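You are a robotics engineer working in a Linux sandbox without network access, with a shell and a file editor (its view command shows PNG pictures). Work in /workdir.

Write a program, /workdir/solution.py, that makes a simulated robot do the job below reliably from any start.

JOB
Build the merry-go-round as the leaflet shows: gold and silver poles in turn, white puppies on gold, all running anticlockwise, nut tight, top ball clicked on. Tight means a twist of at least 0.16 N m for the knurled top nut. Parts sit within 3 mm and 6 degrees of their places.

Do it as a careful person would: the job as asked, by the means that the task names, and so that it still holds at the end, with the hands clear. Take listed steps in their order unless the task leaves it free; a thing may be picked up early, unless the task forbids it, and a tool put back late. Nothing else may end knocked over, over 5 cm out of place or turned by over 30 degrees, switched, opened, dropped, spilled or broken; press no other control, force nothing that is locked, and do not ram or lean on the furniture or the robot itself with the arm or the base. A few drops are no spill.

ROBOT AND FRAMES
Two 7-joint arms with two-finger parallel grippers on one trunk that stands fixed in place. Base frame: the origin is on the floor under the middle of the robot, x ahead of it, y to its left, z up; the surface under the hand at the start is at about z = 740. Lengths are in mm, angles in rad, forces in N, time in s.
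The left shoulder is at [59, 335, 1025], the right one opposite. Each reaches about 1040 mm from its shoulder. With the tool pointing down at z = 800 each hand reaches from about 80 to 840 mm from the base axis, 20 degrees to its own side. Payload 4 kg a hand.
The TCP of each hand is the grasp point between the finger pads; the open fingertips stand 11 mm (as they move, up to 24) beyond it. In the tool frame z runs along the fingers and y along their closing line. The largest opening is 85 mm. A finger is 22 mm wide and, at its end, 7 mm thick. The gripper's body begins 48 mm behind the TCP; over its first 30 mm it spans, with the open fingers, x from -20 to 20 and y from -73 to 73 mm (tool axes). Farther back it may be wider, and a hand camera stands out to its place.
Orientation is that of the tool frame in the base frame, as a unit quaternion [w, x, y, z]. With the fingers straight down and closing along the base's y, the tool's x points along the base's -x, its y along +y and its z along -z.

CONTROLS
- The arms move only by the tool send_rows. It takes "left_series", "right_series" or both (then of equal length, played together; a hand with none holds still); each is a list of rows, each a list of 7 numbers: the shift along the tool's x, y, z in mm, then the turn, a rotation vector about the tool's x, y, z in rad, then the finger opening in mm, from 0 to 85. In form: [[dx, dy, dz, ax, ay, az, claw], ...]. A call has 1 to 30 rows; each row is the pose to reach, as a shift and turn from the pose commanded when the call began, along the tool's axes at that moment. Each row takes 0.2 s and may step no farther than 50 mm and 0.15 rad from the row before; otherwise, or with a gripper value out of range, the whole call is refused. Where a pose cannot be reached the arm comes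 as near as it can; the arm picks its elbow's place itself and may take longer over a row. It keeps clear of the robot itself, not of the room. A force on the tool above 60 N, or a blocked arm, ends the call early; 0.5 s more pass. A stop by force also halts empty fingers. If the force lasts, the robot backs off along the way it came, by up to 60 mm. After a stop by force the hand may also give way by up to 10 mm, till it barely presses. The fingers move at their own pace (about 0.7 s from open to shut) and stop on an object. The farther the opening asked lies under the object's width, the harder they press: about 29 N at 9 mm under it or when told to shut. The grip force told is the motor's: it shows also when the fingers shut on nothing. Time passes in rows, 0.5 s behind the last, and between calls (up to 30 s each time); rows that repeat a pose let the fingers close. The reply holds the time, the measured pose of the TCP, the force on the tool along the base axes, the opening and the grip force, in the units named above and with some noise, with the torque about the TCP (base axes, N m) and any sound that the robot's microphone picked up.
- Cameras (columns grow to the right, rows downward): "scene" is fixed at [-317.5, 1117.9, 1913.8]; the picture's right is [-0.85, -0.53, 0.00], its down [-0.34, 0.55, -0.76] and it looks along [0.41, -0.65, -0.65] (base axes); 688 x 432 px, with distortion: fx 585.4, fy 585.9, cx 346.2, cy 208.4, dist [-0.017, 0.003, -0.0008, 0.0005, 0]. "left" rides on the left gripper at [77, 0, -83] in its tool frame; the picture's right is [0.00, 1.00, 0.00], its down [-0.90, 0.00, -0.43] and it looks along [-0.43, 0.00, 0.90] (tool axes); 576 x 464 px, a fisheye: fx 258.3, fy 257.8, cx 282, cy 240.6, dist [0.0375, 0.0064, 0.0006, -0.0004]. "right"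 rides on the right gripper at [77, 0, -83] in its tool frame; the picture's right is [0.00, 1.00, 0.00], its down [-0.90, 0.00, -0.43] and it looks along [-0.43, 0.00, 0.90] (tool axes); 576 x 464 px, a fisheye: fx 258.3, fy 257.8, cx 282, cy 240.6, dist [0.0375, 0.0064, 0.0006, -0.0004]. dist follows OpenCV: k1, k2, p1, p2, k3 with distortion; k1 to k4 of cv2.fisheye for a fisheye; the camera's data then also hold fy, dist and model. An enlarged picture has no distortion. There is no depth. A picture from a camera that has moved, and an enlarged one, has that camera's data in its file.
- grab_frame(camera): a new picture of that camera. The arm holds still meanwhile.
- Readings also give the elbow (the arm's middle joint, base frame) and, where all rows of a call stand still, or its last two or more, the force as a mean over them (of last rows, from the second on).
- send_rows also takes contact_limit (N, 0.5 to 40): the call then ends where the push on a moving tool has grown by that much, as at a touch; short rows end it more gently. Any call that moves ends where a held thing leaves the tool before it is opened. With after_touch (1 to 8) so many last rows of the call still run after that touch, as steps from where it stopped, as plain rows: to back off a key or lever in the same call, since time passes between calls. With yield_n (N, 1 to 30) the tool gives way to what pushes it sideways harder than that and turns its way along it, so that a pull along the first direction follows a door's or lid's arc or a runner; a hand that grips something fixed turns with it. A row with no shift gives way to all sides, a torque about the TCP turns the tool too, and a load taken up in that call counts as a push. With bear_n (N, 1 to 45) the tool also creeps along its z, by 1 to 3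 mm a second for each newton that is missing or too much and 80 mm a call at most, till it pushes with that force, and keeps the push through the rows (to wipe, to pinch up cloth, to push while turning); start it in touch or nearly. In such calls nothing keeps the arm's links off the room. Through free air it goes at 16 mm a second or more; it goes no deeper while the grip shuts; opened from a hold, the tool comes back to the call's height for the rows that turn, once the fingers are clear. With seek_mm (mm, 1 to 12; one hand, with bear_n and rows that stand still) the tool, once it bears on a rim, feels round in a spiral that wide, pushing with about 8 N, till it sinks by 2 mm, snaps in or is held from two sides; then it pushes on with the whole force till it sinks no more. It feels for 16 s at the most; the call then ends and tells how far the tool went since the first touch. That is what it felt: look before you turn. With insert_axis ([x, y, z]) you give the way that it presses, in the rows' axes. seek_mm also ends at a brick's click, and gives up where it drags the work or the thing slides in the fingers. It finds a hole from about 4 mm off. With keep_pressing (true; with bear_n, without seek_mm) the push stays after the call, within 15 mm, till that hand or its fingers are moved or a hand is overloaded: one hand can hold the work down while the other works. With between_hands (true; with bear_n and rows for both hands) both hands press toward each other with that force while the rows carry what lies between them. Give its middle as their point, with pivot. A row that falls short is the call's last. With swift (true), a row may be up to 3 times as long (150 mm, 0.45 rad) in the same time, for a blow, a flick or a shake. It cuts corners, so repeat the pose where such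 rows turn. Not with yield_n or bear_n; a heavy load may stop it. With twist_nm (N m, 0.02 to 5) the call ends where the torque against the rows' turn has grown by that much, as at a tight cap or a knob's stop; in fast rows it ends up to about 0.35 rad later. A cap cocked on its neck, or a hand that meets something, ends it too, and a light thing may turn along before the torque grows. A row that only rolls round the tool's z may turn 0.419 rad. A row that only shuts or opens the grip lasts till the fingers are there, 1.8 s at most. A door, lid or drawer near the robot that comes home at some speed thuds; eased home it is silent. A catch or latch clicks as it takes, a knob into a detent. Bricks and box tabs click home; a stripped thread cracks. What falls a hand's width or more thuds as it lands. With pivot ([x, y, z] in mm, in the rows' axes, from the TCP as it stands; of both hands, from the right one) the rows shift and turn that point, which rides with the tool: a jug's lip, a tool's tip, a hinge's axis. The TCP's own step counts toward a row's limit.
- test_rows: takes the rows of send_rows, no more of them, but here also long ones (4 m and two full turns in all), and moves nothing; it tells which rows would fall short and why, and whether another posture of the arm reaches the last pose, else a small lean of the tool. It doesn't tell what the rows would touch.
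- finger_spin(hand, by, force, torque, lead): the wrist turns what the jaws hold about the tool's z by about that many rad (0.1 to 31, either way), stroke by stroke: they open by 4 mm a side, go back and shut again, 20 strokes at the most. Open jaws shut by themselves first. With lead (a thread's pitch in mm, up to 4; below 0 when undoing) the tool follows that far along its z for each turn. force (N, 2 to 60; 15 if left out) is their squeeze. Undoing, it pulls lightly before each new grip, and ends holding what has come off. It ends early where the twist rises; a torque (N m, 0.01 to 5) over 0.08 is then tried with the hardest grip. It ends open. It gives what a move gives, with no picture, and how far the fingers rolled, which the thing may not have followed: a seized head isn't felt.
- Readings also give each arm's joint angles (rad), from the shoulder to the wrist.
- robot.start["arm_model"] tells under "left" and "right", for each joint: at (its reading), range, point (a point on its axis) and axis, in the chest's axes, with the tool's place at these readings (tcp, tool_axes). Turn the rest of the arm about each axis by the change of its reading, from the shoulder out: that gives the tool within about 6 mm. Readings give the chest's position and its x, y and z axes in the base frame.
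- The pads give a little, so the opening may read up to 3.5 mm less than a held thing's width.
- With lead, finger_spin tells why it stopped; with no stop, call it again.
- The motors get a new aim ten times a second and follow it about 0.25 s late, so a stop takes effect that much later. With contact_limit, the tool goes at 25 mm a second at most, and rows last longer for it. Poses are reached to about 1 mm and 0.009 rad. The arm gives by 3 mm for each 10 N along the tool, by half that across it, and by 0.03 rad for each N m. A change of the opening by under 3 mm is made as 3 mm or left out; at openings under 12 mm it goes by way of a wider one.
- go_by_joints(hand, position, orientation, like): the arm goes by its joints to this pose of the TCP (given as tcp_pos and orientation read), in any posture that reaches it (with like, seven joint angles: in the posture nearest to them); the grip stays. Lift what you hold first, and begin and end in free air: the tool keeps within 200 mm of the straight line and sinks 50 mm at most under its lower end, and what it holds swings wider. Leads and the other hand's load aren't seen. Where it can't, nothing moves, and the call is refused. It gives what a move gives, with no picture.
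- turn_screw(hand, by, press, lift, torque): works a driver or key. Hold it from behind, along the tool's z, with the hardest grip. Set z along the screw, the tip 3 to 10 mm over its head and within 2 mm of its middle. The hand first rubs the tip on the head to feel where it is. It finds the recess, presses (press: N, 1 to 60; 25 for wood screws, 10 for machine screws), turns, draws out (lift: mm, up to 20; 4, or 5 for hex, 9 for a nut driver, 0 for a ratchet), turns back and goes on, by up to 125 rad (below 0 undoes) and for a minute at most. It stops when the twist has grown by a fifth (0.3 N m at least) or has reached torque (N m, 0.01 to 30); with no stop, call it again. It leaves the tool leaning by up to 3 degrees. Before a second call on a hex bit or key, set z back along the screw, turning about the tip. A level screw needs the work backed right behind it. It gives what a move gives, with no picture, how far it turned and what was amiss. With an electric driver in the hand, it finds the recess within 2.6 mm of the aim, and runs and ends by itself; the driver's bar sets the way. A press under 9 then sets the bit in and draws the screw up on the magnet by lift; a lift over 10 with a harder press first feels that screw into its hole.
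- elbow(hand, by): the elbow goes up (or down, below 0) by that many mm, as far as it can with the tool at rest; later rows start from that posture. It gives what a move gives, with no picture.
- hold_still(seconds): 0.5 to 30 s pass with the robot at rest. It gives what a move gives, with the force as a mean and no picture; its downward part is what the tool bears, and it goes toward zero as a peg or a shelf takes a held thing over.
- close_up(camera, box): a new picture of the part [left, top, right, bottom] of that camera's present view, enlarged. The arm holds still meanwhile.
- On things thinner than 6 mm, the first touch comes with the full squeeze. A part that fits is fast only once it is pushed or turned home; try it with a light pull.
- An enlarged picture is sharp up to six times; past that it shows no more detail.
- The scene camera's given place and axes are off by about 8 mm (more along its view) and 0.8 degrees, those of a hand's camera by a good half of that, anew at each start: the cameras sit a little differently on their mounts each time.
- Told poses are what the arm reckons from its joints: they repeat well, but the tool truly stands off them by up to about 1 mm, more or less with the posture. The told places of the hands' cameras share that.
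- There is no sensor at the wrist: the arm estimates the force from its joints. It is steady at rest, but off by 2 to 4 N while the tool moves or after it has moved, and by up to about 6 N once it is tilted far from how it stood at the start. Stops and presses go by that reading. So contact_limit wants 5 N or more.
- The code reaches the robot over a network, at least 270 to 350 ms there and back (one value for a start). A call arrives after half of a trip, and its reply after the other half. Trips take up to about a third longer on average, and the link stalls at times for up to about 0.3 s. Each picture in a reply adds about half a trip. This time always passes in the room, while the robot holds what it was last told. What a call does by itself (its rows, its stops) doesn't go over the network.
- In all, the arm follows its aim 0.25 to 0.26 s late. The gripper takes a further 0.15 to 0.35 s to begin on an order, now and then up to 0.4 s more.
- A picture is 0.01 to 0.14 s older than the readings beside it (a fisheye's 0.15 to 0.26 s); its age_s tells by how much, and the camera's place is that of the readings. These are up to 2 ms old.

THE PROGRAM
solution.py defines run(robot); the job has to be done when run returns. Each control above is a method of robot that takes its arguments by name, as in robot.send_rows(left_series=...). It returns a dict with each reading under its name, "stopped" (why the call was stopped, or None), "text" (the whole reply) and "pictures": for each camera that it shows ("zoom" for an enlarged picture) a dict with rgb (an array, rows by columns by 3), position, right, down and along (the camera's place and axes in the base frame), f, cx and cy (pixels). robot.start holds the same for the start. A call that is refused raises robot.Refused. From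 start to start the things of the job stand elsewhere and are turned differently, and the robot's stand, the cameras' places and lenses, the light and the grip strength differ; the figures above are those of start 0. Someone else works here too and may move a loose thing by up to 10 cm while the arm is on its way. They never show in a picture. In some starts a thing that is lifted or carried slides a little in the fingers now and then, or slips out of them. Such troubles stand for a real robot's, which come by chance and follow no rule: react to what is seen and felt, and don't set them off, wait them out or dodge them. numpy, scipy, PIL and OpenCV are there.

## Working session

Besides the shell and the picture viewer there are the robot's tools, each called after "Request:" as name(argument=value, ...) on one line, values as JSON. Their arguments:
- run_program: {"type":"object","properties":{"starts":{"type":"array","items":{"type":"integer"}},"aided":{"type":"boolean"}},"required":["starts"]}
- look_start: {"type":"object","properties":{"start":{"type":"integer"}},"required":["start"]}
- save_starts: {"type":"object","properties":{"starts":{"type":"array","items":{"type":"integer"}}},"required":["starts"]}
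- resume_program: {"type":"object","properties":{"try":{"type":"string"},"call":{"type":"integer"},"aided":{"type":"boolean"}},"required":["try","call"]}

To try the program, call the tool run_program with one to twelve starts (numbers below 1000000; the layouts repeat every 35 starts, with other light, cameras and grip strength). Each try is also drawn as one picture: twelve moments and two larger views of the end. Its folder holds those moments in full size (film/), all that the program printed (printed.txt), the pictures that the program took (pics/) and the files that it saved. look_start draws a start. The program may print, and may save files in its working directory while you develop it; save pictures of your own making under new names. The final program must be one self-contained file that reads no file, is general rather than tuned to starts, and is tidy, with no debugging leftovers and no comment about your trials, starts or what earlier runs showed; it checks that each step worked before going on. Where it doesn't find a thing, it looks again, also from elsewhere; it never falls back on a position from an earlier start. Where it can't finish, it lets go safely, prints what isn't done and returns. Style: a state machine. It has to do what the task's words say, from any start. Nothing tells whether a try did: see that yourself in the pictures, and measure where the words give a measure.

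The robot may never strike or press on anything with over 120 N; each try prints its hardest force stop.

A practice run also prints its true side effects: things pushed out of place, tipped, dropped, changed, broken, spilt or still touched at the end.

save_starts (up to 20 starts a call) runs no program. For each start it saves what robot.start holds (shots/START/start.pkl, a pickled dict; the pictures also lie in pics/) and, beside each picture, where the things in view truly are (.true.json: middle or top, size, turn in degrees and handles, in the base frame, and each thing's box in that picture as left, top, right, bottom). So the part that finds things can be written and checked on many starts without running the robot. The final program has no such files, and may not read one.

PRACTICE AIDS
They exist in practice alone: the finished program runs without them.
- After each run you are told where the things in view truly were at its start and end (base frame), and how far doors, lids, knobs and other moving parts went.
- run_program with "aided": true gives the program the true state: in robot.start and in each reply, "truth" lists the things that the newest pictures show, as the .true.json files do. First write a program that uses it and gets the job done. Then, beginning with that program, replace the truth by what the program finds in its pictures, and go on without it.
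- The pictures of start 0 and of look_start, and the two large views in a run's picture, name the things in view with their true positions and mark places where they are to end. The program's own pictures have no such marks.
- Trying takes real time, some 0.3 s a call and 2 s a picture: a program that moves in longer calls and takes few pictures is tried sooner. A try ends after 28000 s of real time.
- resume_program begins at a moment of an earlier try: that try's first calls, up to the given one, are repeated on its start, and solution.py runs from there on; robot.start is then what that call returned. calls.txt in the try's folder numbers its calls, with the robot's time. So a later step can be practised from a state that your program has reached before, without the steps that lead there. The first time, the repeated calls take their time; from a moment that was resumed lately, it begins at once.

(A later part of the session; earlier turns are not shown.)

```bash
cd /workdir; ls; ls dev dev/src; wc -l dev/src/*.py; cat solution.py; cat dev/harness.py
```

```text
dev
pics
runs
shots
solution.py
start0
dev:
__pycache__
build.py
cal1.py
cal2.py
col1.py
core0.py
corr7.pkl
dims.py
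dims2.py
dims3.py
dv.py
grip1.py
harness.py
lib0.py
m1.png
m2.png
mont.py
ortho0.py
prog.py
showlog.py
sl.py
src
summ.py
t1.py
t10.py
t11.py
t12.py
t13.py
t14.py
t2.py
t3.py
t4.py
t5.py
t6.py
t7.py
t8.py
t9.py
t_arm.py
t_c.py
t_show.py

dev/src:
00_header.py
10_geometry.py
15_arm.py
20_parts.py
30_vision.py
50_hand.py
55_find.py
60_plan.py
70_job.py
   13 dev/src/00_header.py
  290 dev/src/10_geometry.py
  119 dev/src/15_arm.py
  160 dev/src/20_parts.py
  251 dev/src/30_vision.py
  256 dev/src/50_hand.py
  149 dev/src/55_find.py
  138 dev/src/60_plan.py
  566 dev/src/70_job.py
 1942 total
import sys; sys.path.insert(0,'/workdir/dev')
import harness
def run(robot):
    import prog as P, numpy as np
    from prog import shifted,Z,pose,turn
    rise0=P.Hand.rise; once=[]
    def rise(h,a,b):
        if a==35 and not once:
            once.append(1)
            for by,tq in ((-1,0.12),(-1,0.17),(-1,0.22),(4,0.25)):
                r=h.read(h.robot.finger_spin(hand=h.side,by=by,lead=1.25*np.sign(by),torque=tq)); P.say('undo',by,tq,r['stopped'],r['fingers rolled'],h.T[2,3],h.width)
        rise0(h,a,b)
    P.Hand.rise=rise
    seated0=P.Job.is_seated
    P.Job.is_seated=lambda job,T: seated0(job,T) or (job.part.kind is P.NUT and T[2,3]>900)
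    job=harness.go(robot,resume='/workdir/runs/020_start7/ck_985.pkl',stop=lambda job,state: job.setbacks>3 or state==job.click)
    say=P.say; h=job.hand; R=job.robot; S=job.S
    def tr(tag,r=None,pic=False):
        if pic: R.close_up(camera=h.side,box=[232,270,332,370])
        K=S['known']
        say(tag,'tcp',h.T[:3,3],'F',h.force,'w',h.width,[(K[n]['centre'],K[n]['foot_top_z'],K[n]['tilt']) for n in ('knurled top nut','red top ball') if n in K],r and {k:r[k] for k in r if not k.startswith(('left','right','chest','text','truth','pictures'))})
    say('tilt',np.degrees(P.angle_between(h.T[:3,2],-Z)),'entry',job.step.entry,job.place.seat[:3,3])
    tr('start',pic=True)
    h.held_width=0
    for k in np.arange(0,22,1.5):
        T=job.tool_at(job.step.entry-k); r=h.send([h.row(T)]*4); tr(f'down {k}',r)
        if h.force[2]>35: break
    h.unload(); h.set_claw(45); h.rise(30,20); tr('end',pic=True)
    b=job.base.T[:3,3]
    vs=job.two_views(P.BALL.shape,pose([b[0],b[1],945]),10*Z,35,pose(h.T[:3,3],P.tool_axes(np.pi,-0.6)),[job.base]); tr('side')
    import pickle; pickle.dump(dict(views=[dict(pic=v.picture,tool=v.tool,lens=v.hand.lens,green=v.hand.green,width=v.hand.width) for v in vs],T=job.base.T),open('ball.pkl','wb'))
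    say(S['known'].get('knurled top nut'),S['known'].get('red top ball'))
"""development wrapper: logs fits and states, saves overlays, checkpoints"""
import sys,time,pickle,os,copy,traceback; sys.path.insert(0,'/workdir/dev')
import numpy as np, cv2
def instrument(P,robot,pictures=True):
    S=dict(n=0,calls=0,t=0,state='',t0=time.time(),truth=None); log=open('log.txt','w'); os.makedirs('fits',exist_ok=True)
    def say(*a): print(*a,file=log,flush=True)
    P.say=say
    def pr(*a): print(*a); say('  !!',*a)
    P.print=pr
    class R:
        Refused=robot.Refused; start=robot.start
        def __getattr__(s,name):
            f=getattr(robot,name)
            def g(**kw):
                try: r=f(**kw)
                except robot.Refused as e:
                    say('   REFUSED',name,e,{k:np.round(v,3).tolist() if k!='hand' else v for k,v in kw.items() if 'series' not in k},'from',S.get('q',{}).get(kw.get('hand'))); raise
                S['calls']+=1; S['t']=r.get('t',S['t'])
                if 'left_width' in r: S['q']={h:(r[h+'_joint angles'],r[h+'_tcp_pos']) for h in('left','right')}
                if r.get('truth'):
                    S['truth']=r['truth']; th=r['truth']['things'] if isinstance(r['truth'],dict) else r['truth']; K=S.setdefault('known',{})
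                    for t in th: K[t['name']]=t
                    K['poles']=[t for t in th if 'pole' in t['name']]
                extra=[k for k in r if 'sound' in k or 'heard' in k]
                if r.get('stopped') or extra or name in('finger_spin',) or (name=='test_rows' and 'short' in r['text']):
                    say(f"   call {S['calls']+S.get('base',0)} {name} stopped={r.get('stopped')}",{k:r[k] for k in extra+['fingers rolled','strokes'] if k in r},r['text'][-300:] if name=='test_rows' else '',
                        *[f"{h}: F={r[h+'_contact_force']} w={r[h+'_width']} p={r[h+'_tcp_pos']}" for h in('left','right') if h+'_width' in r and (h+'_series' in kw or kw.get('hand')==h)])
                return r
            return g
    def draw(v,shape,T,solids):
        im=v.picture['rgb'][...,::-1].copy(); pts=v.contour(shape,T,solids,260)[0]
        for u in P.pixels(v.picture,v.local(P.carry(T,pts))): cv2.circle(im,tuple(np.round(u*8).astype(int).tolist()),7,(255,0,255),-1,cv2.LINE_AA,3)
        return im
    def report(tag,views,shape,T,r,solids,axes=np.eye(3),piv=None):
        piv=shape.middle if piv is None else piv; S['n']+=1
        say(f"   {tag}#{S['n']} q={r.quality:.2f} at {P.carry(r.T,piv).round(1)} d={((P.carry(r.T,piv)-P.carry(T,piv))@axes).round(1)} rot={np.degrees(P.rotvec(r.T[:3,:3]@T[:3,:3].T)@axes).round(1)} lean={np.degrees(P.angle_between(r.T[:3,2],P.Z)):.1f}")
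        if pictures: cv2.imwrite(f"fits/{S['n']:03d}_{S['state']}.jpg",np.hstack([cv2.resize(draw(v,shape,r.T,solids),(576,576)) for v in views]))
        pickle.dump(dict(views=[dict(pic=v.picture,tool=v.tool,lens=v.hand.lens,green=v.hand.green,width=v.hand.width) for v in views],T=T,found=r.T,state=S['state'],part=S.get('part')),open(f"fits/{S['n']:03d}.pkl",'wb'))
    fit0=P.fit
    def fit(views,shape,T,doubt,solids,*a,**k):
        r=fit0(views,shape,T,doubt,solids,*a,**k)
        if S['state'] not in('survey','take_stock','calibrate','search') and views[0].picture['f']>300 and not S.get('quiet'):
            report('fit',views,shape,T,r,solids,piv=a[2] if len(a)>2 else k.get('pivot'))
        return r
    P.fit=fit
    def quietly(name,after):
        f0=getattr(P,name)
        def f(*a,**k):
            S['quiet']=S.get('quiet',0)+1
            try: r=f0(*a,**k)
            finally: S['quiet']-=1
            after(r,*a,**k); return r
        setattr(P,name,f)
    quietly('located',lambda r,views,shape,starts,reach,doubt,solids,**k: report('loc',views,shape,starts[0],r,solids,piv=k.get('pivot')))
    quietly('in_fingers',lambda r,view,shape,grip,pivot,solids: report('held',[view],shape,view.tool@grip,r,solids,piv=pivot))
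    quietly('measured',lambda r,views,thing,scene: report('meas',views,thing.shape,thing.T,r,scene.solids(scene.riders(thing))))
    cal0=P.calibrate
    def cal(views,shape,T,solids):
        r=cal0(views,shape,T,solids); e=P.inverse(P.LENS)@views[0].hand.lens
        say('   calibrate',len(views),'q',round(r.quality,2),r.T[:3,3].round(1),e[:3,3].round(2),np.degrees(P.rotvec(e[:3,:3])).round(2))
        if pictures: cv2.imwrite(f'fits/cal_{views[0].hand.side}.jpg',np.hstack([cv2.resize(draw(v,shape,r.T,solids),(288,288)) for v in views]))
        return r
    P.calibrate=cal
    def leans(job):
        T=S.get('known',{}); tt=T.get('teal turntable')
        if not tt or not job.turntable.carrier: return
        out=[]
        for t in T.get('poles',[]):
            c=np.array(t['centre'][:2])-tt['centre'][:2]
            if abs(np.linalg.norm(c)-64)<9 and abs(t['centre'][2]-827)<4: out.append((t['name'][0],round(np.degrees(np.arctan2(c[1],c[0]))),t['tilt']))
        if out: say('   truth leans',out,'table',tt['yaw'],tt['tilt'])
    travel0=P.Hand.travel
    def travel(hand,goal,then=()):
        try: return travel0(hand,goal,then)
        except P.Stuck as e:
            if 'slipped' in str(e): raise
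            f=f"stuck_{S['calls']+S.get('base',0)}.pkl"; say('   travel stuck',e,f)
            checkpoint(P,S['job'],S,f,dict(side=hand.side,goal=goal,then=then)); raise
    P.Hand.travel=travel
    enter0=P.Job.enter
    def enter(job,state):
        S['job']=job; S['state']=state.__name__; S['part']=job.part.kind.name if job.steps else None
        say(f"[{S['calls']+S.get('base',0)} t={S['t']:.0f} real={time.time()-S['t0']:.0f}] {state.__name__} {job.part.kind.name if job.steps else ''}")
        if state.__name__=='next_step':
            checkpoint(P,job,S); leans(job)
        if state.__name__=='search': checkpoint(P,job,S,f"pre_{S['calls']+S.get('base',0)}.pkl")
        if state.__name__=='grasp':
            p=job.pick; say('   pick',p.hand.side,'tilt',round(np.degrees(P.angle_between(p.tool[:3,2],-P.Z))),'yaw',round(np.degrees(P.wrap(P.heading(p.tool[:3,1])-np.pi/2))),'open',p.opening,'cost',round(p.cost,2))
        before=[None if t.T is None else t.middle for t in job.scene.things]
        r=enter0(job,state)
        if state.__name__=='take_stock':
            say('   ',[(t.kind.name,None if t.T is None else t.middle.round().astype(int).tolist()) for t in job.large+job.small])
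        if state.__name__=='search':
            say('    moved:',[(t.kind.name,None if b is None else b.round().astype(int).tolist(),None if t.T is None else t.middle.round().astype(int).tolist(),None if t.T is None else round(np.degrees(P.angle_between(t.T[:3,2],P.Z)))) for t,b in zip(job.scene.things,before) if (b is None)!=(t.T is None) or b is not None and not any(o is not None and u.kind is t.kind and np.linalg.norm(o-t.middle)<0.5 for u,o in zip(job.scene.things,before))])
        if state.__name__ in('take_stock','search'):
            pickle.dump(dict(log=[dict(hand=v.hand.side,tag='survey',pic=v.picture,tool=v.tool,opening=round(min(85,v.hand.width))) for v in job.views],truth=S['truth'],green={h.side:h.green for h in job.hands},lens={h.side:h.lens for h in job.hands}),open(f"views_{S['calls']+S.get('base',0)}.pkl",'wb'))
        return r
    P.Job.enter=enter
    return R(),S
def checkpoint(P,job,S,file=None,extra=None):
    th=job.scene.things
    d=dict(things=[(None if t.carrier is None else th.index(t.carrier),t.offset) for t in th],left=sum(1 for s in job.steps if s.carrier),table=job.scene.table,
           hands=[dict(lens=h.lens,claw=h.claw,green=h.green,fisheye=h.fisheye,arm=h.arm.__dict__) for h in job.hands],model=job.robot.start.get('arm_model'))
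    d['v2']=1; d['extra']=extra; d['now']=[dict(T=h.T,angles=h.angles,width=h.width,grip=h.grip,load=None if h.load is None else th.index(h.load)) for h in job.hands]
    d['chest']={k:job.robot.start[k] for k in('chest position','chest axes')}
    pickle.dump(d,open(file or f"ck_{S['calls']+S.get('base',0)}.pkl",'wb'))
def restore(P,robot,file):
    d=pickle.load(open(file,'rb')); st=dict(robot.start)
    if 'left_tcp_pos' not in st: st.update(robot.hold_still(seconds=0.5))
    st['arm_model']=d['model']; st['pictures']={s:h['fisheye'] for s,h in zip(('left','right'),d['hands'])}
    type(robot).start=st; job=P.Job(robot); th=job.scene.things
    for t,(c,o) in zip(th,d['things']): t.carrier=None if c is None else th[c]; t.offset=o
    job.steps=job.steps[len(job.steps)-d['left']-3*('v2' not in d):]; job.scene.table=d['table']
    for h,e in zip(job.hands,d['hands']): h.lens,h.claw,h.green=e['lens'],e['claw'],e['green']
    job.uncalibrated=[]; job.rounds=1
    return job
def go(robot,resume=None,stop=None):
    import prog as P
    R,S=instrument(P,robot)
    if resume:
        job=restore(P,R,resume); state=job.next_step; S['base']=int(resume.split('_')[-1][:-4])
    else: job=P.Job(R); state=job.survey
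    try:
        while state and not (stop and stop(job,state)): state=job.enter(state)
    except Exception: traceback.print_exc(file=sys.stdout)
    print('left',len(job.steps),'t',S['t'],'real',round(time.time()-S['t0']))
    job.S=S; return job

def offline(file):
    import prog as P
    d=pickle.load(open(file,'rb'))
    class R: start=dict(pickle.load(open('/workdir/shots/0/start.pkl','rb')),**d['chest'])
    job=restore(P,R(),file)
    for h,e in zip(job.hands,d['now']): h.T,h.angles,h.width,h.grip=e['T'],e['angles'],e['width'],e['grip']; h.load=None if e['load'] is None else job.scene.things[e['load']]
    return job,d['extra']
```

```bash
cd /workdir/dev/src; cat 00_header.py 10_geometry.py 15_arm.py 20_parts.py
```

```text
"""Builds the puppy merry-go-round as its leaflet shows.

Every part has a geometric model. The hand cameras find the parts by colour and then measure them by
fitting the models' edges to close pictures. Grips, views and paths are chosen by testing a model of
the gripper against those of the things. The class Job at the end is the state machine.
"""
import functools
import itertools
from collections import Counter, namedtuple

import cv2
import numpy as np
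from scipy.spatial.transform import Rotation
# ---------------------------------------------------------------- geometry

X, Y, Z = np.eye(3)
RED, TEAL, GOLD, WHITE, BROWN, WOOD, GREEN, PLAIN, STRIPED = range(9)


def unit(v):
    v = np.asarray(v, float)
    return v / np.maximum(np.linalg.norm(v, axis=-1, keepdims=True), 1e-9)


def turn(axis, angle):
    return Rotation.from_rotvec(np.asarray(axis, float) * angle).as_matrix()


def rotvec(R):
    return Rotation.from_matrix(R).as_rotvec()


def orthonormal(R):
    return Rotation.from_matrix(R).as_matrix()


def pose(p=(0, 0, 0), R=np.eye(3)):
    T = np.eye(4)
    T[:3, :3], T[:3, 3] = R, p
    return T


def inverse(T):
    return pose(-T[:3, :3].T @ T[:3, 3], T[:3, :3].T)


def carry(T, points):
    return np.asarray(points, float) @ T[:3, :3].T + T[:3, 3]


def shifted(T, by):
    return pose(T[:3, 3] + by, T[:3, :3])


def angle_between(a, b):
    return float(np.arccos(np.clip(unit(a) @ unit(b), -1, 1)))


def least_turn(a, b):
    """The shortest rotation that takes direction a to direction b."""
    axis = np.cross(a, b)
    if np.linalg.norm(axis) < 1e-9:
        axis = np.cross(a, X if abs(a[0]) < 0.9 else Y)
    return turn(unit(axis), angle_between(a, b))


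def heading(v):
    return float(np.arctan2(v[1], v[0]))


def wrap(angle, period=2 * np.pi):
    return (angle + period / 2) % period - period / 2


def flat(angle):
    return np.array([np.cos(angle), np.sin(angle), 0.0])


def thin_out(count, most):
    return np.unique(np.linspace(0, count - 1, min(count, most)).astype(int))


def steps(low, high, size):
    count = max(1, round((high - low) / size))
    return low + (np.arange(count) + 0.5) * (high - low) / count


def samples(*columns):
    return np.stack(np.broadcast_arrays(*columns), 1)


class Outline:
    """A closed polygon with its signed distance field."""
    CELL, MARGIN = 0.25, 24.0

    def __init__(self, corners):
        self.corners = np.array(corners, float)
        ahead = np.roll(self.corners, -1, axis=0)
        if (self.corners[:, 0] * ahead[:, 1] - self.corners[:, 1] * ahead[:, 0]).sum() < 0:
            self.corners = self.corners[::-1]
        self.sides = np.roll(self.corners, -1, axis=0) - self.corners
        self.normals = unit(self.sides[:, ::-1] * [1, -1])
        self.low, self.high = self.corners.min(0) - self.MARGIN, self.corners.max(0) + self.MARGIN
        width, height = np.ceil((self.high - self.low) / self.CELL).astype(int) + 1
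        mask = np.zeros((height, width), np.uint8)
        cv2.fillPoly(mask, [np.round((self.corners - self.low) / self.CELL * 16).astype(np.int32)], 1, shift=4)
        outside = cv2.distanceTransform(1 - mask, cv2.DIST_L2, 5)
        inside = cv2.distanceTransform(mask, cv2.DIST_L2, 5)
        self.field = (outside - inside + mask) * self.CELL

    def about_axis(self):
        """For the profile of a solid body: one that has no side along the axis."""
        return Outline([(r or -30, z) for r, z in self.corners]) if self.corners[:, 0].min() == 0 else self

    def distance(self, u, v):
        cu, cv = np.clip(u, self.low[0], self.high[0]), np.clip(v, self.low[1], self.high[1])
        near = self.field[((cv - self.low[1]) / self.CELL + 0.5).astype(int),
                          ((cu - self.low[0]) / self.CELL + 0.5).astype(int)]
        return near + np.hypot(u - cu, v - cv)

    def walk(self, spacing):
        """Points along the sides, each with the number of its side."""
        counts = np.maximum(1, np.round(np.linalg.norm(self.sides, axis=1) / spacing)).astype(int)
        side = np.repeat(np.arange(len(counts)), counts)
        share = np.concatenate([(np.arange(n) + 0.5) / n for n in counts])
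        return self.corners[side] + self.sides[side] * share[:, None], side


class Shape:
    """A rigid body: distance fields, edge samples and coloured surface samples.

    An edge sample is a point, its tangent and the normals of its two faces; a surface sample is a
    point and its normal.
    """

    def __init__(self, fields, edges, skin, colours):
        self.fields, self.edges, self.skin, self.colours = fields, edges, skin, colours
        points = skin[:, 0]
        self.middle, self.half = (points.max(0) + points.min(0)) / 2, (points.max(0) - points.min(0)) / 2
        self.radius = np.linalg.norm(points - self.middle, axis=1).max() + 2

    def __add__(self, other):
        return Shape(self.fields + other.fields, np.concatenate([self.edges, other.edges]),
                     np.concatenate([self.skin, other.skin]), np.concatenate([self.colours, other.colours]))

    def at(self, T):
        def move(samples):
            moved = samples @ T[:3, :3].T
            moved[:, 0] += T[:3, 3]
            return moved
        back = inverse(T)
        return Shape([(field, frame @ back) for field, frame in self.fields],
                     move(self.edges), move(self.skin), self.colours)

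    def painted(self, colour, where):
        """The same body with another colour on the surface points that `where` picks."""
        return Shape(self.fields, self.edges, self.skin, np.where(where(*self.skin[:, 0].T), colour, self.colours))

    def only(self, where):
        """The same body, to be looked for only by the edges and surface points that `where` picks."""
        return Shape(self.fields, self.edges[where(*self.edges[:, 0].T)], *[a[where(*self.skin[:, 0].T)] for a in (self.skin, self.colours)])

    def plain(self):
        """The same body, as an obstacle that is not looked for."""
        return Shape(self.fields, self.edges[:0], self.skin, np.full(len(self.skin), PLAIN))

    def distance(self, points):
        return np.min([field(carry(frame, points)) for field, frame in self.fields], axis=0)

    def hides(self, points, eye):
        """Which of the points lie behind this body, seen from the eye."""
        way = unit(eye - points)
        along = ((self.middle - points) * way).sum(1)
        miss = np.linalg.norm(points + along[:, None] * way - self.middle, axis=1)
        hidden = np.zeros(len(points), bool)
        travelled = np.maximum(0.8, along - self.radius)
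        end = np.minimum(along + self.radius, np.linalg.norm(eye - points, axis=1) - 30)
        live = np.flatnonzero((miss < self.radius) & (travelled < end))
        for step in range(30):
            if not len(live):
                break
            gap = self.distance(points[live] + way[live] * travelled[live, None])
            hidden[live] = gap < -0.3
            travelled[live] += np.maximum(gap, 0.8 + 0.1 * step)
            live = live[~hidden[live] & (travelled[live] < end[live])]
        return hidden

    def contour(self, eye, most, wanted):
        """Wanted edge points seen from the eye, the direction across each, and which ones are silhouette."""
        point, tangent, first, second = self.edges.transpose(1, 0, 2)
        sight = eye - point
        a, b = (first * sight).sum(1) > 0, (second * sight).sum(1) > 0
        crease = (first * second).sum(1) < np.cos(0.5)
        pick = np.flatnonzero((a != b) | (crease & a))
        pick = pick[wanted(point[pick])]
        pick = pick[thin_out(len(pick), 2 * most)]
        pick = pick[~self.hides(point[pick] + 0.3 * unit(first[pick] + second[pick]), eye)]
        pick = pick[thin_out(len(pick), most)]
        across = unit(np.cross(tangent[pick], sight[pick]))
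        across *= np.where((across * (first[pick] + second[pick])).sum(1) < 0, -1, 1)[:, None]
        return point[pick], across, (a != b)[pick]

    def face(self, eye, most, wanted):
        """Wanted surface points well seen from the eye, their colours, and which share of all they stand for."""
        point, normal = self.skin.transpose(1, 0, 2)
        facing = np.flatnonzero((normal * unit(eye - point)).sum(1) > 0.35)
        pick = np.random.default_rng(0).permutation(facing[wanted(point[facing])])
        share, pick = len(pick) / max(len(facing), 1), pick[:2 * most]
        pick = pick[~self.hides(point[pick] + 0.3 * normal[pick], eye)][:most]
        return point[pick], self.colours[pick], share


def lathe(profile, colour=PLAIN, spacing=2.0):
    """A body turned about z from a closed profile of (radius, height) corners."""
    outline = Outline(profile)
    section = outline.about_axis()

    def ring(vector, angles):
        return np.c_[vector[0] * np.cos(angles), vector[0] * np.sin(angles), np.full(len(angles), vector[1])]

    def spread(radius):
        return np.linspace(0, 2 * np.pi, int(max(12, 2 * np.pi * radius / spacing)), endpoint=False)

    edges, skin = [], []
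    for k, corner in enumerate(outline.corners):
        if corner[0] > 0:
            angles = spread(1.5 * corner[0])
            edges.append(np.stack([ring(corner, angles), ring((1, 0), angles + np.pi / 2),
                                   ring(outline.normals[k - 1], angles), ring(outline.normals[k], angles)], 1))
    angles = np.linspace(0, 2 * np.pi, 72, endpoint=False)
    for point, k in zip(*outline.walk(spacing / 1.5)):
        if point[0] > 0 and outline.normals[k, 0] > 0.1:
            edges.append(np.stack([ring(point, angles), ring(unit(outline.sides[k]), angles),
                                   ring(outline.normals[k], angles - np.pi / 72),
                                   ring(outline.normals[k], angles + np.pi / 72)], 1))
    for point, k in zip(*outline.walk(spacing)):
        if point[0] > 0:
            skin.append(np.stack([ring(point, spread(point[0])), ring(outline.normals[k], spread(point[0]))], 1))
    skin = np.concatenate(skin)
    return Shape([(lambda p: section.distance(np.hypot(p[:, 0], p[:, 1]), p[:, 2]), np.eye(4))],
                 np.concatenate(edges), skin, np.full(len(skin), colour))


def square(profile, colour=PLAIN, spacing=1.5):
    """A body of square section about z from a closed profile of (half width, height) corners."""
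    outline = Outline(profile)
    section = outline.about_axis()
    edges, skin = [], []
    for k, (half, z) in enumerate(outline.corners):
        if half > 0:
            (r0, z0), (r1, z1) = outline.normals[k - 1], outline.normals[k]
            edges.append(samples(samples(half, steps(-half, half, spacing / 1.5), z), Y, [r0, 0, z0], [r1, 0, z1]))
    for (half, z), k in zip(*outline.walk(spacing)):
        if half > 0:
            (dr, dz), (nr, nz) = outline.sides[k], outline.normals[k]
            edges.append(np.array([[[half, half, z], unit([dr, dr, dz]), [nr, 0, nz], [0, nr, nz]]]))
            skin.append(samples(samples(half, steps(-half, half, spacing), z), [nr, 0, nz]))
    edges, skin = (np.concatenate([np.concatenate(side) @ turn(Z, k * np.pi / 2) for k in range(4)]) for side in (edges, skin))
    return Shape([(lambda p: section.distance(np.abs(p[:, :2]).max(1), p[:, 2]), np.eye(4))],
                 edges, skin, np.full(len(skin), colour))


def prism(corners, half_width, colour=PLAIN, spacing=2.0):
    """A body drawn out along y from an outline of (x, z) corners."""
    outline = Outline(corners)

    def lift(points, y):
        points = np.atleast_2d(points)
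        return np.stack(np.broadcast_arrays(points[:, 0], y, points[:, 1]), 1)

    def field(p):
        across, along = outline.distance(p[:, 0], p[:, 2]), np.abs(p[:, 1]) - half_width
        return np.hypot(np.maximum(across, 0), np.maximum(along, 0)) + np.minimum(np.maximum(across, along), 0)

    (x0, z0), (x1, z1) = outline.corners.min(0), outline.corners.max(0)
    grid = np.stack(np.meshgrid(steps(x0, x1, spacing), steps(z0, z1, spacing)), -1).reshape(-1, 2)
    grid = grid[outline.distance(*grid.T) < 0]
    rim, side = outline.walk(spacing / 1.5)
    edges, skin = [], []
    for sign in (-1, 1):
        edges.append(samples(lift(rim, sign * half_width), lift(unit(outline.sides[side]), 0),
                             lift(outline.normals[side], 0), sign * Y))
        skin.append(samples(lift(grid, sign * half_width), sign * Y))
    for y in steps(-half_width, half_width, spacing / 1.5):
        edges.append(samples(lift(outline.corners, y), Y, lift(np.roll(outline.normals, 1, 0), 0),
                             lift(outline.normals, 0)))
    rim, side = outline.walk(spacing)
    for y in steps(-half_width, half_width, spacing):
        skin.append(samples(lift(rim, y), lift(outline.normals[side], 0)))
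    skin = np.concatenate(skin)
    return Shape([(field, np.eye(4))], np.concatenate(edges), skin, np.full(len(skin), colour))


def block(half_x, half_y, bottom, top, colour=PLAIN, spacing=2.0):
    return prism([(-half_x, bottom), (half_x, bottom), (half_x, top), (-half_x, top)], half_y, colour, spacing)


def tube(bore, radius, bottom, top, colour=PLAIN, spacing=2.0):
    return lathe([(bore, bottom), (radius, bottom), (radius, top), (bore, top)], colour, spacing)


def joined(shapes):
    return functools.reduce(Shape.__add__, shapes)
# ---------------------------------------------------------------- arms

LENS = pose([76.8, 0, -82.7], turn(Y, -np.radians(25.5)) @ turn(Z, np.pi / 2))


def tool_axes(yaw, tilt=0.0):
    """Fingers down and the camera toward the robot, then tilted (the camera rises) and turned."""
    return turn(Z, yaw) @ np.diag([-1.0, 1, -1]) @ turn(Y, tilt)


def fingertip(opening):
    """How far the fingertips stand beyond the TCP."""
    return np.sqrt(57.5 ** 2 - (opening / 2 - 5.7) ** 2) - 33


def bar(start, end, half_x, half_thickness, spacing):
    """A link with blunt ends between two (y, z) points of the tool frame."""
    start, end = np.array([0, *start]), np.array([0, *end])
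    length, t = np.linalg.norm(end - start), half_thickness
    corners = [(-t, -0.4 * t), (-0.4 * t, -t), (0.4 * t, -t), (t, -0.4 * t)]
    corners += [(-x, length - z) for x, z in corners]
    along = unit(end - start)
    return prism(corners, half_x, spacing=spacing).at(pose(start, np.column_stack([np.cross(X, along), X, along])))


@functools.cache
def gripper_body():
    palm = prism([(-20, -48), (20, -48), (41, -80), (41, -100), (-41, -100), (-41, -80)], 20, spacing=5)
    wrist = lathe([(0, -76), (20, -76), (32, -93), (39, -95), (39, -142), (46, -150), (46, -356), (0, -356)], spacing=9)
    return (palm.at(pose(R=turn(Z, np.pi / 2))) + wrist + block(12, 21, -123, -82, spacing=4).at(pose([-37, 0, 0]))
            + block(18, 17, -30, -4, spacing=5).at(LENS) + prism([(37, -128), (37, -113), (70, -98), (70, -113)], 12, spacing=6)
            + block(24, 47, -176, -128, spacing=8).at(pose([59, 0, 0])))


@functools.cache
def gripper(opening):
    """The whole hand in the tool frame, at an opening in whole mm."""
    pad, tip = opening / 2, fingertip(opening)
    knuckle = (55 + 7 * opening / 85, -63 - 24 * opening / 85)
    finger = (block(11, 3.75, tip - 37.5, tip, spacing=2.5).at(pose([0, pad + 3.75, 0]))
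              + block(9, 3, tip - 40, tip - 5, spacing=3).at(pose([0, pad + 10, 0]))
              + bar((13.2, -77), (pad + 7.5, tip - 45), 19.5, 6.5, 4)
              + bar((pad + 25.5, tip - 51), knuckle, 13.5, 6.5, 4)
              + bar((pad + 9, tip - 44), (pad + 25.5, tip - 51), 13.5, 6, 5)
              + bar((30, -83), knuckle, 13.5, 6.5, 6))
    return gripper_body() + finger + finger.at(pose(R=turn(Z, np.pi)))


class Arm:
    """The kinematics of one arm, from the robot's own model of it."""
    SWIVELS = np.radians(np.arange(-84, 85, 7.0))

    def __init__(self, model, chest):
        self.rest, (self.low, self.high) = np.array(model['at']), np.array(model['range']).T
        self.points, self.axes = carry(chest, model['point']), unit(model['axis']) @ chest[:3, :3].T
        self.tool = chest @ pose(model['tcp'], orthonormal(np.transpose(model['tool_axes'])))
        self.shoulder, elbow, wrist = self.points[1::2]
        self.side = np.sign(self.shoulder[1])
        self.upper, self.lower, self.hand = np.linalg.norm(np.diff([self.shoulder, elbow, wrist, self.tool[:3, 3]], axis=0), axis=1)
        rough = self.chain(unit(elbow - self.shoulder)[None], unit(wrist - elbow)[None], self.tool)
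        self.signs = np.sign((rough[0, 1:-1] * self.axes).sum(1))
        rough[0, 1:-1] = self.axes * self.signs[:, None]
        self.rest_twists = self.twists(rough)[0]

    @staticmethod
    def chain(upper, lower, tool):
        first = unit(np.cross(Z, upper))
        first *= np.where(first[:, 1:2] < 0, -1, 1)
        return np.stack(np.broadcast_arrays(Y, Z, first, upper, unit(np.cross(upper, lower)), lower,
                                            unit(np.cross(lower, tool[:3, 2])), tool[:3, 2], tool[:3, 1]), 1)

    @staticmethod
    def twists(chain):
        before, axis, after = chain[:, :-2], chain[:, 1:-1], chain[:, 2:]
        return np.arctan2((np.cross(before, after) * axis).sum(-1), (before * after).sum(-1))

    def forward(self, angles):
        """The tool's pose and the places of shoulder, elbow and wrist."""
        T, joints = np.eye(4), []
        for point, axis, angle in zip(self.points, self.axes, angles - self.rest):
            joints.append(carry(T, point))
            R = turn(axis, angle)
            T = T @ pose(point - R @ point, R)
        return T @ self.tool, np.array(joints[1::2])

    def postures(self, T):
        """For each swivel of the elbow, joint angles near those that give the pose, and their strain."""
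        wrist = T[:3, 3] - self.hand * T[:3, 2]
        span, way = np.linalg.norm(wrist - self.shoulder), unit(wrist - self.shoulder)
        along = (span ** 2 + self.upper ** 2 - self.lower ** 2) / (2 * span)
        if not self.upper - self.lower < span < self.upper + self.lower - 12:
            return np.zeros((len(self.SWIVELS), 7)), np.full(len(self.SWIVELS), np.inf)
        up = unit(Z - way * way[2])
        out = np.outer(np.cos(self.SWIVELS), up) + np.outer(np.sin(self.SWIVELS), np.cross(way, up))
        elbow = self.shoulder + along * way + np.sqrt(self.upper ** 2 - along ** 2) * out
        twists = self.twists(self.chain(unit(elbow - self.shoulder), unit(wrist - elbow), T))
        angles = wrap(self.rest + self.signs * (twists - self.rest_twists))
        room = np.minimum(angles - self.low, self.high - angles)
        inward = self.side * (self.shoulder[1] - elbow[:, 1])
        strain = (3 * np.exp(-room / 0.18).sum(1) + 0.6 * self.SWIVELS ** 2 + 0.1 * angles[:, 0] ** 2
                  + (np.maximum(inward, 0) / 200) ** 2)
        return angles, np.where((room.min(1) > 0.09) & (elbow[:, 2] > 1080), strain, np.inf)

    def posture(self, poses, now=None):
        """The easiest joint angles for the first pose from which the others follow, and the strain."""
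        angles, strains = zip(*map(self.postures, poses))
        strain = np.max(strains, axis=0)
        for before, after in zip(angles, angles[1:]):
            strain[np.abs(after - before)[:, 3:].max(1) > 1.6] = np.inf
        if now is not None:
            strain = strain + 0.25 * np.abs(angles[0] - now).max(1)
        return angles[0][strain.argmin()], strain.min()

    def nearest(self, T, now):
        """The joint angles for the pose that lie nearest to the present ones, if any lie near."""
        angles, _ = self.postures(T)
        usable = ((angles > self.low) & (angles < self.high)).all(1)
        gap = np.where(usable, np.abs(angles - now).max(1), np.inf)
        return angles[gap.argmin()] if gap.min() < 1.4 else None
# ---------------------------------------------------------------- the things

TABLE, TRAY_HEIGHT, BORE, ROD_TOP, POLE_TOP = 740.0, 18.0, 4.45, 214.0, 96.0
UPRIGHT = [np.eye(4)]


def spins(count, period=2 * np.pi):
    return [pose(R=turn(Z, angle)) for angle in np.arange(count) * period / count]


def lying(height, rise=0.0, headings=spins(12, np.pi)):
    """Rest poses with the part's z axis level, or rising by an angle, and its origin at this height."""
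    return [spin @ pose([0, 0, height], turn(Y, np.pi / 2 - rise)) for spin in headings]


Style = namedtuple('Style', 'width point grip cost')


def styles(width, point, across, depth, tilts, cost=0.0, facing=np.eye(3)):
    """Ways to hold a part by a point, the earlier tilts (in degrees) being preferred.

    The point lies `depth` behind the fingertips and `across` off the pads' middle. The fingers close
    along the y axis of `facing`. A style's grip is the part's pose in the tool frame.
    """
    on_pad = [across, 0, fingertip(width) - depth]
    return [Style(width, np.array(point), pose(on_pad, tool_axes(0, np.radians(tilt)).T) @ inverse(pose(point, facing)), cost + 0.15 * rank)
            for rank, tilt in enumerate(tilts)]


def low_styles(width, point, overlap, tilts, cost, facing=np.eye(3), plumb=0):
    """Grips close over the table: the lowest corner of the pads reaches past the held point only by the overlap.

    `plumb` is the tilt at which the tool points straight down when the part lies on the table.
    """
    leans = np.radians(np.subtract(tilts, plumb))
    return [styles(width, point, overlap * np.sin(lean) - 11 * np.sign(lean), overlap * np.cos(lean), [tilt], cost + 0.15 * rank, facing)[0]
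            for rank, (tilt, lean) in enumerate(zip(tilts, leans))]


def fallen_styles(width, point, overlap, cost=3, facing=np.eye(3)):
    """Grips for a part that lies on its side; the slanting ones let it be stood up."""
    tilts = np.array([45, 57, 70, 90, 110, 128])
    return [style for sign in (1, -1) for style in low_styles(width, point, overlap, sign * tilts, cost, facing, sign * 90)]


def puppy_styles(half_turn):
    """A standing puppy is held by its flanks, a lying one from nose to tail or from a foot to what is above it."""
    grips = styles(12, 18.5 * Z, 0, 6.5, (-22, 22, -28, 28, -15, 15, -35, 35, 0), 0, half_turn)
    for overlap, cost in ((4.5, 3), (2, 5)):
        grips += fallen_styles(53.7, [1.65, 0, 29.3], overlap, cost, turn(Z, np.pi / 2) @ half_turn)
        for roll in (np.pi / 2, -np.pi / 2):
            grips += low_styles(35.6, [18.5, 0, 20.3], overlap, (0, 25, -25), cost, turn(X, roll) @ half_turn)
            grips += low_styles(32.5, [-22, 0, 17.4], overlap, (0, 25, -25), cost + 2, turn(X, roll) @ half_turn)
    return grips


class Kind:
    """A kind of thing: its shape, the colour it is sought by, the poses it may rest in and how it is held.

    `sides` are the turns about its axis by which it may be gripped, `seatings` those in which it may
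    be built in, and `flip` is a turn upside down that leaves it the same.
    """

    def __init__(self, name, shape, colour, rests=UPRIGHT, grips=(), sides=spins(24), seatings=spins(24), flips=False):
        self.name, self.shape, self.colour, self.rests = name, shape, colour, rests
        self.grips, self.sides, self.seatings = grips, sides, seatings
        self.flips = [np.eye(4)] + [pose(2 * shape.middle, turn(Y, np.pi))] * flips


def pole_shape(collar, colour):
    return square([(0, 0), (3, 0), (3, collar - 4), (5.5, collar - 4), (5.5, collar), (3, collar), (3, POLE_TOP - 4),
                   (1.5, POLE_TOP), (0, POLE_TOP)], colour)


def puppy_shape(colour):
    outline = [(-26.2, 1), (-15.2, 2.5), (-9.7, 7), (9.8, 7), (16.3, 2.5), (25.8, 2.5), (17.6, 13), (19.8, 19), (21.8, 24.2),
               (26.3, 25), (28.3, 27), (28.5, 29.5), (27.3, 31.5), (24.8, 32.3), (23.3, 35.5), (20.3, 37.6), (17.3, 38.1),
               (14.3, 37.2), (12, 34.5), (11.3, 31), (11.1, 27), (8.3, 23.2), (3.3, 23.9), (-2.7, 23.9), (-8.7, 23),
               (-13.2, 21.5), (-16.7, 22.7), (-19.7, 25.5), (-21.3, 29.5), (-21.4, 33), (-23.1, 33.8), (-25.2, 30),
               (-24.7, 25), (-22.2, 20.5), (-19.4, 17.5), (-18.7, 13)]
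    hole = square([(3.35, 20), (5, 20), (5, 23.8), (3.35, 23.8)]).only(lambda x, y, z: (np.maximum(abs(x), abs(y)) < 3.5) & (z > 23.5) | (z == 20))
    return prism(outline, 6, colour) + hole


def ball_shape():
    globe = [(round(12.6 * np.cos(a), 3), 19.5 + 12.6 * np.sin(a)) for a in np.linspace(-0.883, np.pi / 2, 14)]
    return lathe([(0, 8), (4.2, 8), (4.2, 0), (8, 0), *globe], RED, 1.5)


def peg(x, y, height=8):
    return tube(0, 3.5, 0, height, spacing=4).at(pose([x, y, TRAY_HEIGHT]))


POLE_HOLDERS = [pose([-62, y, TRAY_HEIGHT]) for y in 95 - 38 * np.arange(6)]
CRADLES = [pose([x, y, TRAY_HEIGHT], turn(Z, -np.pi / 2)) for x in (-120, -68) for y in (-78, 0, 78)]
SOCKETS = [spin @ pose([64, 0, 6]) for spin in spins(6)]
SOCKET = square([(3.35, 0), (7, 0), (7, 14), (5.2, 14), (3.35, 11)], GOLD)
ROD = lathe([(0, 24), (4, 24), (4, ROD_TOP - 1), (3, ROD_TOP), (0, ROD_TOP)])
ROD_TIP = ROD.only(lambda x, y, z: z > ROD_TOP - 30)
BOARD = block(150, 118, 0, TRAY_HEIGHT, WOOD, 8)
SLANTS = (25, -25, 45, -45)
SKEWS = [pose(R=turn(Z, angle)) for angle in np.radians(np.arange(-20, 21, 5))]

LEAFLET = Kind('leaflet', prism([(0, 0), (146, 268), (165, 0)], 211, WHITE, 10).only(lambda x, y, z: x < 0.55 * z + 2), WHITE, SKEWS)
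POLE_TRAY = Kind('pole tray', BOARD + joined(
    [block(7.5, 7.5, 0, 16, spacing=4).at(T) for T in POLE_HOLDERS] + [peg(-116, y) for y in (89, 32, -14, -56, -95)]
    + [peg(-11, -95), peg(56, 20, 20)]).plain(), WOOD, SKEWS)
PUPPY_TRAY = Kind('puppy tray', BOARD + joined(
    [block(31, 9.5, 0, 5, spacing=4).at(T @ pose([1.3, 0, 0])) for T in CRADLES] + [peg(58, 0, 20)]).plain(), WOOD, SKEWS)
BASE = Kind('base', lathe([(0, 6), (92, 6), (92, 15.6), (85, 15.6), (85, 24), (0, 24)], RED, 4) + ROD, RED)
RING = Kind('bearing ring', tube(BORE, 18, 0, 9, WHITE), WHITE, UPRIGHT + lying(18), flips=True,
            grips=styles(36, 7 * Z, 6, 3, (-35, -39)) + low_styles(36, 5 * Z, 3.3, (0, 20, -20, 45, -45), 1))
TURNTABLE = Kind('turntable', tube(BORE, 86, 0, 6, TEAL, 4) + tube(BORE, 15, 6, 27, WHITE, 2.5) + joined([SOCKET.at(T) for T in SOCKETS]),
                 TEAL, spins(8, np.pi / 3), styles(30, 17.5 * Z, 4, 6, (-36, -40)) + styles(30, 17 * Z, 0, 8, (0,), 1))
DRUM = Kind('drum', tube(BORE, 23, 0, 44, TEAL + STRIPED, 2.5), TEAL, UPRIGHT + lying(23),
            styles(46, 23 * Z, 2, 10, (-38, -44, -50, -57, 75, 90, 45, 0)), flips=True)
SPACER = Kind('spacer', tube(BORE, 11, 0, 33, GOLD), GOLD, UPRIGHT + lying(11),
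              styles(22, 20 * Z, 3, 7, (-36, -42)) + styles(22, 17 * Z, 0, 5, (-50, 75, 90, 45, 0), 0.5), flips=True)
POLE_GRIPS = styles(6, 85 * Z, 0, 11, (0, 15, -15, 28, -28)) + fallen_styles(6, 64 * Z, 2.6)
GOLD_POLE = Kind('gold pole', pole_shape(46, GOLD), GOLD, spins(4, np.pi / 2) + lying(8, -0.054, spins(48)), POLE_GRIPS, spins(4), spins(4))
SILVER_POLE = Kind('silver pole', pole_shape(26, PLAIN), WHITE, spins(4, np.pi / 2) + lying(6.5, -0.038, spins(48)), POLE_GRIPS, spins(4), spins(4))
PUPPY_RESTS = spins(24) + [spin @ pose(6 * Z, turn(X, roll)) for roll in (np.pi / 2, -np.pi / 2) for spin in spins(24)]
PUPPY_GRIPS = puppy_styles(np.eye(3)) + puppy_styles(turn(Z, np.pi))
WHITE_PUPPY = Kind('white puppy', puppy_shape(WHITE), WHITE, PUPPY_RESTS, PUPPY_GRIPS, spins(1), spins(1))
BROWN_PUPPY = Kind('brown puppy', puppy_shape(BROWN), BROWN, PUPPY_RESTS, PUPPY_GRIPS, spins(1), spins(1))
CANOPY = Kind('canopy', lathe([(BORE, 9), (84, 9), (84, 0), (88, 0), (88, 12), (14, 31), (14, 47.7), (BORE, 47.7)], GOLD, 3.5)
              .painted(RED + STRIPED, lambda x, y, z: (z > 12) & (np.hypot(x, y) > 14.5)), RED,
              grips=styles(28, 40 * Z, 0, 7, (0,)) + styles(28, 41 * Z, 0, 5, (15, -15), 1) + low_styles(28, 41 * Z, 7, SLANTS[:2], 3))
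BEAD = Kind('bead', lathe([(BORE, 0), (9, 0), (12, 3.5), (13.2, 8), (12, 12.5), (9, 16), (BORE, 16)], TEAL, 1.5), TEAL,
            UPRIGHT + lying(13.2), low_styles(26.4, 8 * Z, 5.8, (0,), 0) + low_styles(26.4, 8 * Z, 6, SLANTS, 3), flips=True)
NUT = Kind('nut', lathe([(4.3, 0), (7, 0), (7, 4), (13.8, 4), (13.8, 11.4), (13.2, 12), (4.3, 12)], GOLD, 1.5), GOLD, UPRIGHT + lying(13.8),
           low_styles(27.6, 8 * Z, 5, (0,), 0) + low_styles(27.6, 8 * Z, 5.5, SLANTS, 2))
BALL = Kind('top ball', ball_shape(), RED, UPRIGHT + lying(8.2, 0.235, spins(18)),
            styles(25, 19.5 * Z, 0, 7, (0,)) + styles(25, 19.5 * Z, 0, 4, (38, -38, 57, -57), 0.3) + styles(25, 19.5 * Z, 0, 7, (76, -76), 0.3))
POLE_TIP_GRIPS = styles(6, 90 * Z, 0, 5, (0, 15, -15))
PRESS_ON_BALL = styles(0, 32 * Z, 0, -5, (0,))


class Thing:
    """One thing on the table. It may ride on another, its carrier. `misses` are places where it was sought in vain."""

    def __init__(self, kind):
        self.kind, self.shape, self.carrier, self.offset, self.misses = kind, kind.shape, None, None, []

    @property
    def T(self):
        return self.carrier.T @ self.offset if self.carrier else self.offset

    @property
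    def middle(self):
        return carry(self.T, self.shape.middle)

    def rides_on(self, other):
        return self is other or (self.carrier is not None and self.carrier.rides_on(other))

    def put(self, T, carrier=None):
        self.carrier, self.offset = carrier, inverse(carrier.T) @ T if carrier else T

    def shift_to(self, T):
        self.put(T, self.carrier)
```

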